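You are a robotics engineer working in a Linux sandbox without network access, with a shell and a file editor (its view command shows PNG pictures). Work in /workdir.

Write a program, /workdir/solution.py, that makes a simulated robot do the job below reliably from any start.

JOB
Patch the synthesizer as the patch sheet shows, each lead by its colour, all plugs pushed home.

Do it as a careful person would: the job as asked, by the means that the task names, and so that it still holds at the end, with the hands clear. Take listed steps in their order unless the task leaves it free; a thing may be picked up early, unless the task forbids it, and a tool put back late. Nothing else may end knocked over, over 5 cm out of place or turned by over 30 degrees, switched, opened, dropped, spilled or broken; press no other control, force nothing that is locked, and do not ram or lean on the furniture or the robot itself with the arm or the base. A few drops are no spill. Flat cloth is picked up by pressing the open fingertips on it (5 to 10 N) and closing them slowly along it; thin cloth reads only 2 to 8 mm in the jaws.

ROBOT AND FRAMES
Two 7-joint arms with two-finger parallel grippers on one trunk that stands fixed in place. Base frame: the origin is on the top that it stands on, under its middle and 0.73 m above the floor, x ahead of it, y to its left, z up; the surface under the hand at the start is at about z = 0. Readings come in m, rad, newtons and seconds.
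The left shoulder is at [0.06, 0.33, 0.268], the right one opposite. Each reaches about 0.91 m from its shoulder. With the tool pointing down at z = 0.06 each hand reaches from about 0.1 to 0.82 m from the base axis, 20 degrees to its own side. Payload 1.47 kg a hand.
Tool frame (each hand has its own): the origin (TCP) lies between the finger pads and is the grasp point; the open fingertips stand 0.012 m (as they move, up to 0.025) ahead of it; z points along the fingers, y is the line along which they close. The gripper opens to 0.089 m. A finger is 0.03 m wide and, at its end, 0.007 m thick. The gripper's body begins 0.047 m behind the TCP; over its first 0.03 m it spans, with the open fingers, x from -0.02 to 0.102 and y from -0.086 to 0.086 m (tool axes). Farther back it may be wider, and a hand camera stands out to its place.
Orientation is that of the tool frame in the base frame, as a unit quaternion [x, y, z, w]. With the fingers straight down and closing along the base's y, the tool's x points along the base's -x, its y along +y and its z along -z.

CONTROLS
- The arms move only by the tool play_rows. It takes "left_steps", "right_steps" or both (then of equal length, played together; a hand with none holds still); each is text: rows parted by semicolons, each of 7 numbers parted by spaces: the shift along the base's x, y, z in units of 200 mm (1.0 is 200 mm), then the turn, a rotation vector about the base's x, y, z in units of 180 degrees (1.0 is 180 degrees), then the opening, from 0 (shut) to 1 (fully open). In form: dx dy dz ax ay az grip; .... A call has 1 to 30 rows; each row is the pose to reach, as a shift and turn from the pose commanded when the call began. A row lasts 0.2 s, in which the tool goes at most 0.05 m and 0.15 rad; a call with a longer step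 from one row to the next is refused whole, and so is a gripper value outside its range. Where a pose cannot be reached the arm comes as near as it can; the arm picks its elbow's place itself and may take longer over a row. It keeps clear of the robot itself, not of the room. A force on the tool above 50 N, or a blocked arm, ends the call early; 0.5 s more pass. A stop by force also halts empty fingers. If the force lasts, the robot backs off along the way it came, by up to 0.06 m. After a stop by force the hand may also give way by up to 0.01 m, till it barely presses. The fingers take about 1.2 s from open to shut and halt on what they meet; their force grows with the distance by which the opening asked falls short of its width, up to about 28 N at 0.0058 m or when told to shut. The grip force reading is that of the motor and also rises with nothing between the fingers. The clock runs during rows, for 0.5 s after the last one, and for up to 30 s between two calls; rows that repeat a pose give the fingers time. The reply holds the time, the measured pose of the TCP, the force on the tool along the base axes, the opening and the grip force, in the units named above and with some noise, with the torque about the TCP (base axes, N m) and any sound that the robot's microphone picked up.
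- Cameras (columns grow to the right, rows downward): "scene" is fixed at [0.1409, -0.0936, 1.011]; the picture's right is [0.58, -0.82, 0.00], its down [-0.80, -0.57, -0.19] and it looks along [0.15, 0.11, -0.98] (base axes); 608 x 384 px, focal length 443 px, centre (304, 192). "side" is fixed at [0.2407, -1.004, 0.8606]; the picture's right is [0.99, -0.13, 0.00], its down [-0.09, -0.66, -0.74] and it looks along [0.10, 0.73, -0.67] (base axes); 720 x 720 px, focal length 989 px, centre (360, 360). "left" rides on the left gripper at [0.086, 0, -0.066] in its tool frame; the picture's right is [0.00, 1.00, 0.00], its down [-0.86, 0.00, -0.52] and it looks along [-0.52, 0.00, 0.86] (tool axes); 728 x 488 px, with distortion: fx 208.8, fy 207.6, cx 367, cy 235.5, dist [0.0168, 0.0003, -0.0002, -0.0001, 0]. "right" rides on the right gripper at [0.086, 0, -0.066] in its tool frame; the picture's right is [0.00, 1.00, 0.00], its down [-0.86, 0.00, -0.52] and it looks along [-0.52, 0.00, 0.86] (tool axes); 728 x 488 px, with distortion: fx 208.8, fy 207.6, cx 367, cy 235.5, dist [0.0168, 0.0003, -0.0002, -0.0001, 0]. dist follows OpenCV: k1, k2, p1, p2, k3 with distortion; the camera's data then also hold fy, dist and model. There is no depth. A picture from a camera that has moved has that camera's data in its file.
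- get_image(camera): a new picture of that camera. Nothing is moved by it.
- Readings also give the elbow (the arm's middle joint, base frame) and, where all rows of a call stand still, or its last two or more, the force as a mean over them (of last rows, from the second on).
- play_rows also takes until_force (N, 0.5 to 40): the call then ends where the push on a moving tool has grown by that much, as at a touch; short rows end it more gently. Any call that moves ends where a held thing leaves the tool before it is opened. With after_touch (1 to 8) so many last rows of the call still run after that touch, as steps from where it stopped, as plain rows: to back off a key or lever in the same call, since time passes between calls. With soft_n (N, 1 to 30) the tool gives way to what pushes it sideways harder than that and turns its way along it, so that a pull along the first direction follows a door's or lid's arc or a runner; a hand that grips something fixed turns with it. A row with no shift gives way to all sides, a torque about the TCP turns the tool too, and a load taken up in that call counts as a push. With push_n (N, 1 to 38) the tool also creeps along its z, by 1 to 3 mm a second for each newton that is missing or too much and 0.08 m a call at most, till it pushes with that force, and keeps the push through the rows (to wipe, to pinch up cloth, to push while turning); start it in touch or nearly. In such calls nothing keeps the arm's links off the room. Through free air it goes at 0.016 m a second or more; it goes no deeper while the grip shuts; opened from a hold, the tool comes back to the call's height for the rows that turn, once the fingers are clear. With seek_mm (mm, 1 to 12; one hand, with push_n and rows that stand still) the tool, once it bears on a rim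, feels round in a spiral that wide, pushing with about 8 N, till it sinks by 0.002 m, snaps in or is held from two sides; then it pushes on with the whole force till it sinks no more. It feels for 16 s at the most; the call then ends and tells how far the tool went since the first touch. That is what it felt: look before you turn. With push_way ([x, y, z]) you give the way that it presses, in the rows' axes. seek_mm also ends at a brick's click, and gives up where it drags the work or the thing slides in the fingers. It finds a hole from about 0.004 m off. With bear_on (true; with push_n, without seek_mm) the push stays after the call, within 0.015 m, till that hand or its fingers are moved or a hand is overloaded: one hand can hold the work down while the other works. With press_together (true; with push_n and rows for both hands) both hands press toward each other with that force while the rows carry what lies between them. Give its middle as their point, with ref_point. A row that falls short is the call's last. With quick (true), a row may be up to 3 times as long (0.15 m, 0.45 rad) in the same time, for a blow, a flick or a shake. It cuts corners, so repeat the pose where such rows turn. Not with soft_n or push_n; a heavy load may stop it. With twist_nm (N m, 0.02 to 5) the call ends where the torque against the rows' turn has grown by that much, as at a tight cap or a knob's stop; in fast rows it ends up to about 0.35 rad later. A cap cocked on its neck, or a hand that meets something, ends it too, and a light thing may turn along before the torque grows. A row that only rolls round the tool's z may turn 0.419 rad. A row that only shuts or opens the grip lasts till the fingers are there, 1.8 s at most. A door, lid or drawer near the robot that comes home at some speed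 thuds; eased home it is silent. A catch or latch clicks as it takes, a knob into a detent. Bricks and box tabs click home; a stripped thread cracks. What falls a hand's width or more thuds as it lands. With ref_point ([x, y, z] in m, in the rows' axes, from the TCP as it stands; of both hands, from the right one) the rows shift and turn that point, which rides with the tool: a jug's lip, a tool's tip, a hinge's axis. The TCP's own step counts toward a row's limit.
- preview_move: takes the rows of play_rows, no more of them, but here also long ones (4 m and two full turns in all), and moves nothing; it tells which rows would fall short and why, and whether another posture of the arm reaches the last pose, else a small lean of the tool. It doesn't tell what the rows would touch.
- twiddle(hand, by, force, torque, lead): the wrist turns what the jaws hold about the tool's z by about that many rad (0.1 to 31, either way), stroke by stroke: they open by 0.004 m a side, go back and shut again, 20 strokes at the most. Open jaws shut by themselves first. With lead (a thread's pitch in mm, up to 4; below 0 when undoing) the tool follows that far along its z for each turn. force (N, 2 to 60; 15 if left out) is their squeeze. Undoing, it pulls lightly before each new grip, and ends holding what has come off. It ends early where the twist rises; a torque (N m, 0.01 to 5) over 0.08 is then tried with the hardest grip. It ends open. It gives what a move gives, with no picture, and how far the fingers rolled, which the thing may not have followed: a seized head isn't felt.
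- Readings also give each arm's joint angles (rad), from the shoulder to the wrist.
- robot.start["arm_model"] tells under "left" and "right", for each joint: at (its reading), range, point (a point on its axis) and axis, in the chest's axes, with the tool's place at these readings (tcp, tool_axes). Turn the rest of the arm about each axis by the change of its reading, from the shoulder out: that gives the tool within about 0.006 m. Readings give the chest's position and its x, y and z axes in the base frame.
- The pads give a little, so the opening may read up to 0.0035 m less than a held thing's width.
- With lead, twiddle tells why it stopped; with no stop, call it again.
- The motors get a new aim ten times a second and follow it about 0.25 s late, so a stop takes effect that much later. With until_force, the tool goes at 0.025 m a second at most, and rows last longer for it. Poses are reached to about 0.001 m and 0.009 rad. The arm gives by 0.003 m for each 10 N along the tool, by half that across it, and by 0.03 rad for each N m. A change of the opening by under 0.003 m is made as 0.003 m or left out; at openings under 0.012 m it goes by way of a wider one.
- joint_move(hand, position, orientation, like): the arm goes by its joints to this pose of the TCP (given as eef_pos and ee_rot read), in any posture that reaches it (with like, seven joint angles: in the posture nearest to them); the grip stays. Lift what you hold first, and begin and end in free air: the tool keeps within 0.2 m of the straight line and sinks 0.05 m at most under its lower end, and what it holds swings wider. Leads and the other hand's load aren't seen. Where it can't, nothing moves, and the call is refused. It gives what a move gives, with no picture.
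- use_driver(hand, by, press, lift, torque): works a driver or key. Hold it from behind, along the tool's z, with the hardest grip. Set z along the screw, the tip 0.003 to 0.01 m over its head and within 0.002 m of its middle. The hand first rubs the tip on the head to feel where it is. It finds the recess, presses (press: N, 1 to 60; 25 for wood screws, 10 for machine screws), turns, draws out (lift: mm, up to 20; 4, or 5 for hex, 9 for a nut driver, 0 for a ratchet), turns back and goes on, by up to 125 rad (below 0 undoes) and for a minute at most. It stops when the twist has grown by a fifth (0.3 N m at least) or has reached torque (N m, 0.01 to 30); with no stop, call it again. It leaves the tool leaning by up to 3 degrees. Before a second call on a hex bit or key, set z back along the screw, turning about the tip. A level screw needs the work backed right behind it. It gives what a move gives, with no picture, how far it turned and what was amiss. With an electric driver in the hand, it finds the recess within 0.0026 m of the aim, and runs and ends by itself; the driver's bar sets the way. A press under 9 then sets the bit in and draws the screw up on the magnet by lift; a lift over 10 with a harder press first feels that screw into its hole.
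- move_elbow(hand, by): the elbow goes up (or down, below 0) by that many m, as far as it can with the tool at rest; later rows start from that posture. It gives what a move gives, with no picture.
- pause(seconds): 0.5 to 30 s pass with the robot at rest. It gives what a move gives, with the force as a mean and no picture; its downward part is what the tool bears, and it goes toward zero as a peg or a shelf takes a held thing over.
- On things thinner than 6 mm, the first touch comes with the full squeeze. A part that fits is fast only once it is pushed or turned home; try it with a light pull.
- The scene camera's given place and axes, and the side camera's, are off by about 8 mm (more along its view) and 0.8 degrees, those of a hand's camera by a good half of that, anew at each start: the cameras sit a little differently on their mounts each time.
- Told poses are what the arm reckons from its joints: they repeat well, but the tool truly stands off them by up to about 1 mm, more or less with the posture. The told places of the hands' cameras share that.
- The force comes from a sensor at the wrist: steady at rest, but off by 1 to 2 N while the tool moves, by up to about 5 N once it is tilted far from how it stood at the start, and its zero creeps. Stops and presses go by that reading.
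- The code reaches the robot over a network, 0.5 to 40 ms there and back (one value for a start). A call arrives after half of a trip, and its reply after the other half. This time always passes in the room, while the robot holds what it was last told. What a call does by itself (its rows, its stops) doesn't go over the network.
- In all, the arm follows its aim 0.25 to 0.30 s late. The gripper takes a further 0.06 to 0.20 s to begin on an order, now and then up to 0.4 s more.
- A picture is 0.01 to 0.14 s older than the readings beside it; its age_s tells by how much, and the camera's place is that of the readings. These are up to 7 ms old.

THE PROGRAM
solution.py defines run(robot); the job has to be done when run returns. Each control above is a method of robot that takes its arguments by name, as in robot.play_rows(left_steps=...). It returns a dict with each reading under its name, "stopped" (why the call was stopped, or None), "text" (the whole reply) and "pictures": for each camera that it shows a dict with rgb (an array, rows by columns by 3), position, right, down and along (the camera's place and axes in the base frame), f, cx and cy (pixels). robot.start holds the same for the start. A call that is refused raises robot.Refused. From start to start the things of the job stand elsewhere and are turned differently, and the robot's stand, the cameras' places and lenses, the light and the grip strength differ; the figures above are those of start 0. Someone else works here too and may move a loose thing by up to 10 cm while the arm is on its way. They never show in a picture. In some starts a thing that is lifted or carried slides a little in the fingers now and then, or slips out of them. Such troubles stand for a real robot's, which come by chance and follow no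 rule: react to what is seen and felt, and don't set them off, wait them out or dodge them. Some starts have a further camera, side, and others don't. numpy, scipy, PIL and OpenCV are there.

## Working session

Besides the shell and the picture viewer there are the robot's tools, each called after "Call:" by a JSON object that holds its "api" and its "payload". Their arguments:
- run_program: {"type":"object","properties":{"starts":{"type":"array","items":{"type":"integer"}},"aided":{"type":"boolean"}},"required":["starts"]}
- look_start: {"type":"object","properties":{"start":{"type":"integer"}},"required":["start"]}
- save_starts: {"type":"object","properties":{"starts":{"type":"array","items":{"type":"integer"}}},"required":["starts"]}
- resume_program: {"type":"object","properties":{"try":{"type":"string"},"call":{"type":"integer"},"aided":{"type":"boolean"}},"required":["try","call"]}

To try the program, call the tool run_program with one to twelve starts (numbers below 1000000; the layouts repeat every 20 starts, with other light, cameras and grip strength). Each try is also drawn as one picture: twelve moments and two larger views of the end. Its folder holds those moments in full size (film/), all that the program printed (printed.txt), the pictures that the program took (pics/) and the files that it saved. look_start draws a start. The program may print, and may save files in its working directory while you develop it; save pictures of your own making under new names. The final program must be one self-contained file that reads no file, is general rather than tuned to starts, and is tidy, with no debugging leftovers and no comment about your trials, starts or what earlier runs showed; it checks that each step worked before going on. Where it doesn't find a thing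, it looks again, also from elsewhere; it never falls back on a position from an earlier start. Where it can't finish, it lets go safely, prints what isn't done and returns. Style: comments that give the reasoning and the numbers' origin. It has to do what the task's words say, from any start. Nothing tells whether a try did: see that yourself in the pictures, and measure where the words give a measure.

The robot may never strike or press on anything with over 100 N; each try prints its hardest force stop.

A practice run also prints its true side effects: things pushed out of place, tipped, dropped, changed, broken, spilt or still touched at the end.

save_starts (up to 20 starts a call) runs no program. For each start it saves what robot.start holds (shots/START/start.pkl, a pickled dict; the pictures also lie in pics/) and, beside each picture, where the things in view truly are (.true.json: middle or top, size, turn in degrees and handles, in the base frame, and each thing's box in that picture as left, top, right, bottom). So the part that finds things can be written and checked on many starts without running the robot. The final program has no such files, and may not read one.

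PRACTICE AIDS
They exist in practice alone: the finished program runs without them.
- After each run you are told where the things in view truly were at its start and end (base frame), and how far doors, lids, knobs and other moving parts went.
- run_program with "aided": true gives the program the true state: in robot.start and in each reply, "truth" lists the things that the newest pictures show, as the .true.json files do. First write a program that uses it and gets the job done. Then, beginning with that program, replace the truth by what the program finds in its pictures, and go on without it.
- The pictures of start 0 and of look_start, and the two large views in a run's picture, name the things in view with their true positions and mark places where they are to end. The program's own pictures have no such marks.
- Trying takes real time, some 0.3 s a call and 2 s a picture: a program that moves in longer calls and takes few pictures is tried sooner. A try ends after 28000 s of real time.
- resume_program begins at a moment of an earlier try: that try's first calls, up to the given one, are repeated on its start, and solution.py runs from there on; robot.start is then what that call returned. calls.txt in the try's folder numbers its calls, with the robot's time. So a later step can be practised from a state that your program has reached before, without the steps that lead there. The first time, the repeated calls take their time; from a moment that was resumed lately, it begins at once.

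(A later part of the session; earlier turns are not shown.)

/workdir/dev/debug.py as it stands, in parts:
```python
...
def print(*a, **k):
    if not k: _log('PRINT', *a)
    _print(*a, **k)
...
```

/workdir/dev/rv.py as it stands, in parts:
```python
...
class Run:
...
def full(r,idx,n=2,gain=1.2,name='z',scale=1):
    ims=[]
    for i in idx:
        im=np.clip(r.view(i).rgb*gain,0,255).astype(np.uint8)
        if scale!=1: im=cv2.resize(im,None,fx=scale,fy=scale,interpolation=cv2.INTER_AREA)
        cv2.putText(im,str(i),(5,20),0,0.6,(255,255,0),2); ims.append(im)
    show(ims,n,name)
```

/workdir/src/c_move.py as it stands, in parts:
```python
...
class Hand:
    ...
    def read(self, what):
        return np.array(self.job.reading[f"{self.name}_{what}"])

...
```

```bash
cd /workdir; cat > lg <<'E'
#!/bin/bash
# lg RUN : condensed log
grep -v -E "^\[ *[0-9]+\]     (joint|play_|view)" /workdir/runs/$1*/log.txt | grep -v -E "fit_plug" | cut -c1-${2:-230}
E
chmod +x lg; grep -n -m2 -B6 REFUSED runs/009*/log.txt | cut -c1-330; n=$(grep -n "take blue" runs/009*/log.txt | head -1 | cut -d: -f1); tail -n +$n runs/009*/log.txt | head -40 | cut -c1-250
```

```text
105-[  44]      TRUTH [('y', [0.274, -0.216, 0.017], -90.0, 90), ('y', [0.274, -0.26, 0.017], -90.0, 90)]
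106-[  44] take yellow
107-[  45]     joint r #49 t88 [0.2493, -0.2083, 0.2173] q [ 0.73 -0.8   0.02  2.71 -0.17  1.35 -0.04] dq0.02 F [-0.1, 0.3, -0.1] w 0.0297  
108-[  46]     joint r #50 t90 [0.2476, -0.216, 0.2204] q [ 0.55 -0.95 -0.    2.78 -0.    1.31  0.55] dq0.01 F [0.0, 0.0, 0.0] w 0.0297  
109-[  46]     joint r #51 t91 [0.2472, -0.216, 0.1758] q [ 0.23 -0.96  0.3   2.89  0.26  1.2   0.31] dq0.01 F [0.0, 0.0, 0.1] w 0.0297  
110-[  47]     joint r #52 t92 [0.2477, -0.2166, 0.1317] q [-0.33 -1.24  0.89  2.93  0.85  1.37 -0.16] dq0.01 F [0.2, -0.4, 0.5] w 0.0297  
111:[  47]   REFUSED joint_move {'hand': 'right', 'position': [0.24714199456256997, -0.2161737919702829, 0.06500042451354077], 'orientation': [0.9999990181364024, -0.0014013216477223294, 3.0699160721531418e-06, -3.8008510651849714e-06], 'like': [-0.1037809954092721, -0.8079718488501386, 0.9, 3.051664191892568, 0.8380678593802198
--
137-[  56] take yellow
138-[  57]     joint r #64 t113 [0.1844, -0.2, 0.2155] q [ 1.3  -0.96  0.01  2.81 -0.36  1.54 -0.8 ] dq0.01 F [-0.5, 0.5, 0.4] w 0.0297  
139-[  58]     joint r #65 t114 [0.216, -0.207, 0.2127] q [ 0.79 -0.95  0.02  2.79 -0.12  1.39  0.04] dq0.02 F [0.0, 0.0, -0.2] w 0.0297  
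140-[  58]     joint r #66 t116 [0.2476, -0.2173, 0.2202] q [ 0.55 -0.95 -0.01  2.78 -0.    1.31  0.54] dq0.01 F [0.1, -0.3, -0.1] w 0.0297  
141-[  59]     joint r #67 t117 [0.2479, -0.2168, 0.1757] q [ 0.23 -0.96  0.29  2.89  0.26  1.2   0.3 ] dq0.01 F [0.1, 0.0, -0.1] w 0.0297  
142-[  59]     joint r #68 t118 [0.247, -0.2172, 0.1316] q [-0.33 -1.23  0.89  2.93  0.84  1.37 -0.17] dq0.02 F [0.0, 0.1, 0.3] w 0.0297  
143:[  59]   REFUSED joint_move {'hand': 'right', 'position': [0.24707138805152307, -0.21687950443171944, 0.0650004258202515], 'orientation': [0.9999940411222354, 0.003452201587111548, 3.1593454493758865e-06, -3.7737513970804245e-06], 'like': [-0.10530696752763621, -0.8108652095185394, 0.9, 3.0529327798631063, 0.8392162462149804
[ 114] take blue
[ 115]     joint l #140 t234 [0.3034, 0.1694, 0.2709] q [ 0.09 -0.49  0.22  2.36  0.37  1.52 -0.76] dq0.02 F [-0.5, -0.8, 0.6] w 0.0305  
[ 116]     joint l #141 t236 [0.2484, 0.1647, 0.2272] q [-0.04 -0.96  0.56  2.66  0.49  1.4   0.1 ] dq0.01 F [0.4, 0.0, 0.3] w 0.0305  
[ 116]     joint l #142 t236 [0.2468, 0.1696, 0.2196] q [-0.05 -1.    0.6   2.7   0.5   1.39  0.19] dq0.01 F [0.1, -0.1, 0.3] w 0.0305  
[ 117]     joint l #143 t238 [0.2467, 0.1699, 0.1089] q [ 0.2  -0.73  0.59  2.94  0.49  0.9   0.34] dq0.01 F [0.0, 0.1, 0.2] w 0.0305  
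[ 117]     joint l #144 t239 [0.2473, 0.1698, 0.065] q [ 0.25 -0.52  0.58  3.    0.48  0.65  0.38] dq0.02 F [0.0, -0.3, 0.1] w 0.0305  
[ 117]     view 38 left [0.333 0.168 0.136]
[ 118]   <- fit_plug 0.0s ([38], 'blue', 'c[0.2751 0.1695 0.0165] ax[-1.     0.001 -0.   ]', [[1.0, 0.97]])
[ 118]     play_ l #145 t240 [0.2461, 0.1697, 0.049] q [ 0.25 -0.44  0.61  3.01  0.49  0.55  0.38]  F [0.2, -0.2, 0.2] w 0.0305  
[ 119]     play_ l #146 t242 [0.2464, 0.1694, 0.0339] q [ 0.23 -0.35  0.63  3.02  0.48  0.46  0.39]  F [0.1, 0.1, 0.0] w 0.0305 3 ['stopped in row 10 (left hand): TOUCH']
[ 119]     play_ l #147 t243 [0.2462, 0.1693, 0.0351] q [ 0.23 -0.36  0.63  3.02  0.48  0.46  0.39]  F [-0.2, -0.4, 0.2] w 0.0305  
[ 120]     play_ l #148 t245 [0.2462, 0.1693, 0.0349] q [ 0.23 -0.36  0.63  3.02  0.48  0.46  0.39]  F [-0.1, -0.1, 0.1] w 0.0059  
[ 120]   <- take 5.6s ('left', 'c[0.2751 0.1692 0.0162] ax[-1.     0.002  0.002]', Plug(centre=array([ 0.0374, -0.    ,  0.0187]), axis=array([-1.   ,  0.   , -0.002])))
[ 120]      TRUTH [('b', [0.273, 0.214, 0.017], -90.0, 90), ('b', [0.273, 0.169, 0.017], -90.0, 90)]
[ 120] hand_over blue
[ 120]     play_ r #149 t246 [0.4498, -0.2911, 0.3145] q [ 0.12 -0.3  -0.02  2.1  -0.    1.34 -2.3 ]  F [0.0, 0.1, 0.2] w 0.0397  
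[ 121]     joint l #150 t248 [0.2458, 0.1693, 0.1271] q [ 0.16 -0.8   0.61  2.91  0.51  1.    0.31] dq0.01 F [0.2, -0.5, -0.3] w 0.0059  
[ 122]     joint l #151 t249 [0.2455, 0.1692, 0.2199] q [-0.04 -1.01  0.59  2.7   0.5   1.39  0.2 ] dq0.02 F [-0.1, 0.1, -0.3] w 0.0059  
[ 124]     joint l #152 t251 [0.2504, 0.1642, 0.2096] q [-0.06 -0.89  0.35  2.78  0.68  1.38 -0.65] dq0.03 F [-0.4, -1.0, 0.9] w 0.0065  
[ 126]     joint l #153 t252 [0.2679, 0.1629, 0.2127] q [-0.17 -0.78  0.18  2.84  0.9   1.41 -1.55] dq0.02 F [-0.7, -2.0, 1.4] w 0.0065  
[ 128]     joint l #154 t254 [0.2897, 0.1717, 0.2212] q [-0.16 -0.7  -0.03  2.91  1.03  1.39 -2.21] dq0.03 F [-0.7, -2.6, 1.3] w 0.0065  
[ 129]     joint r #155 t255 [0.3073, 0.0564, 0.2782] q [ 0.93 -0.32  0.01  2.35  0.24  0.76 -2.19] dq0.01 F [0.5, -0.1, 0.4] w 0.0397  
[ 130]     joint r #156 t256 [0.2015, 0.1204, 0.273] q [ 1.21 -0.33  0.01  2.43  0.32  0.57 -2.15] dq0.01 F [-0.1, -0.4, 0.3] w 0.0397  
[ 130] measure_held blue
[ 130]     view 39 left [0.289 0.19  0.332]
[ 131]     view 40 right [0.119 0.088 0.321]
[ 131]   <- fit_plug 0.1s ([39, 40], 'blue', 'c[0.2891 0.1468 0.2399] ax[-0.004  0.321 -0.947]', [[0.99, 0.95], [0.98, 0.88]])
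[ 131]   <- measure_held 1.3s ('c[0.2897 0.1468 0.2399] ax[-0.002  0.321 -0.947]', Plug(centre=array([0.037 , 0.    , 0.0106]), axis=array([-0.9806,  0.    ,  0.1958])))
[ 131]      TRUTH [('b', [0.239, 0.091, 0.037], -30.0, 46), ('b', [0.29, 0.147, 0.238], -150.0, 19)]
[ 136]     play_ r #157 t261 [0.2755, 0.1359, 0.2663] q [ 1.14 -0.09 -0.06  2.14  0.23  0.79 -2.21]  F [-0.1, -0.1, 0.4] w 0.0397 6 ["stopped in row 9 (right hand): the force on the tool changed by as much as was asked (hand on the other arm); the co
[ 137]     play_ r #158 t262 [0.2756, 0.1362, 0.2686] q [ 1.14 -0.09 -0.05  2.13  0.22  0.8  -2.18]  F [-1.7, -1.2, 4.7] w 0.0143  
[ 139]     play_ l #159 t264 [0.2904, 0.1721, 0.2209] q [-0.16 -0.69 -0.03  2.91  1.03  1.39 -2.2 ]  F [-0.3, -2.4, 0.1] w 0.0281  
[ 142]     play_ l #160 t267 [0.2873, 0.2235, 0.2571] q [-0.25 -0.69 -0.18  2.79  0.83  1.57 -2.17]  F [-0.3, -2.4, 1.7] w 0.0281  ['the left forearm leant on something, up to 71 N', 'hardest press of base, trunk or arm so far: 68 N', 'stops so far: 
[ 142]   <- hand_over TROUBLE the left arm was stopped: stopped in row 10 (left hand): the arm was blocked (forearm on something outside); the commanded pose is now the measured one [('y', [0.274, -0.216, 0.017], -90.0, 90), ('y', [0.274, -0.26, 0.01
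[ 142] PRINT The blue lead: the left arm was stopped: stopped in row 10 (left hand): the arm was blocked (forearm on something outside); the commanded pose is now the measured one.
[ 142] let_go blue
[ 142] Traceback (most recent call last):
  File "solution.py", line 1411, in plug_in
    hand = self.hand_over(hand, colour)
  File "solution.py", line 1485, in g
```

View /workdir/runs/009_start0/film.png

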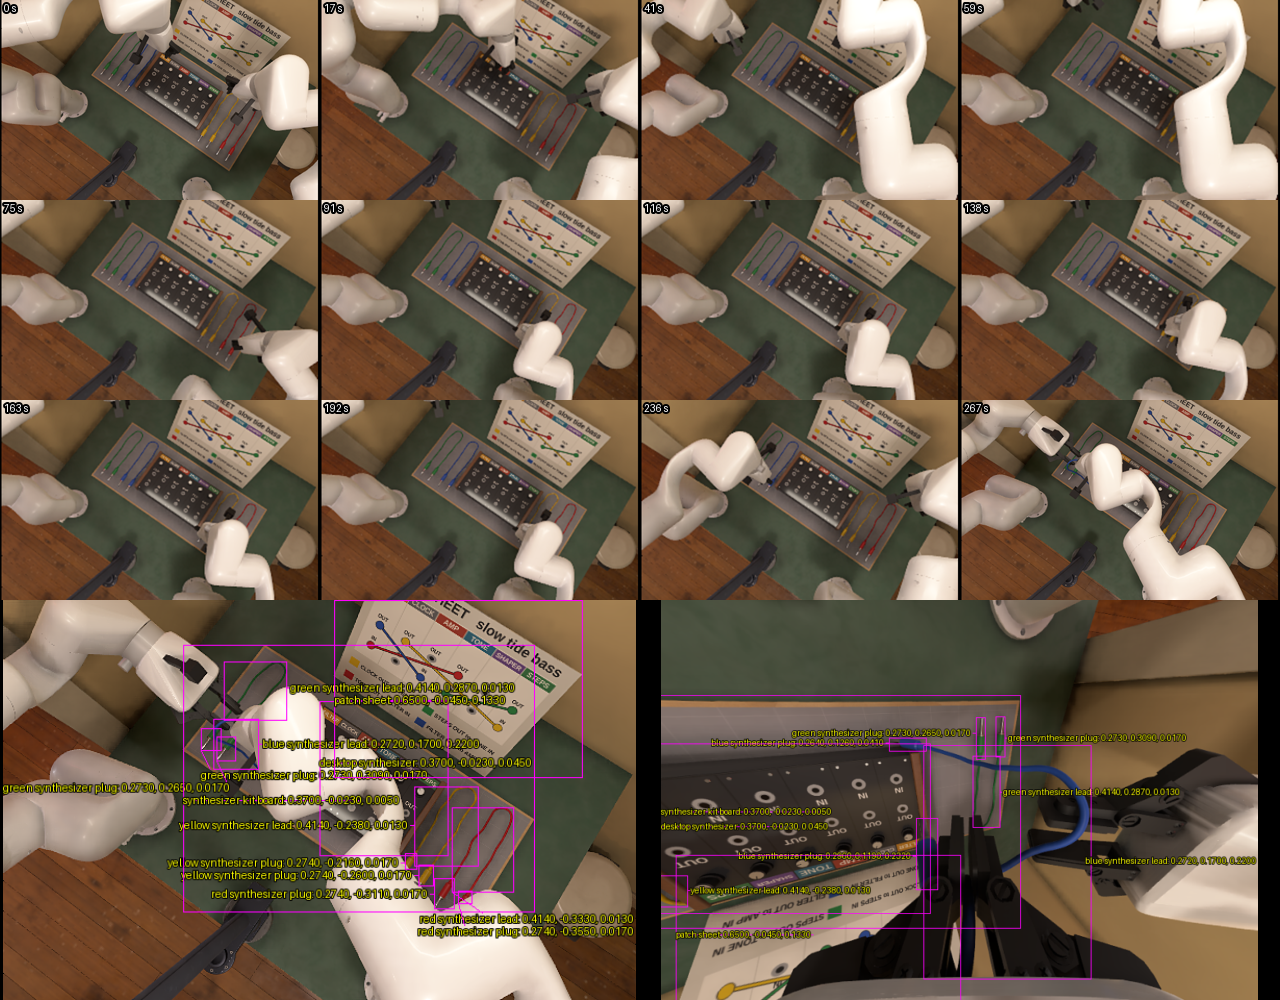

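```bash
cd /workdir; python3 - <<'E'
exec(open('dev/rv.py').read())
r=Run('009'); full(r,[39,40],n=2,gain=1.3)
import glob; print(sorted(glob.glob('runs/009*/film/*'))[-6:])
E
```

```text
['runs/009_start0/film/06_116s.png', 'runs/009_start0/film/07_138s.png', 'runs/009_start0/film/08_163s.png', 'runs/009_start0/film/09_192s.png', 'runs/009_start0/film/10_236s.png', 'runs/009_start0/film/11_267s.png']
```

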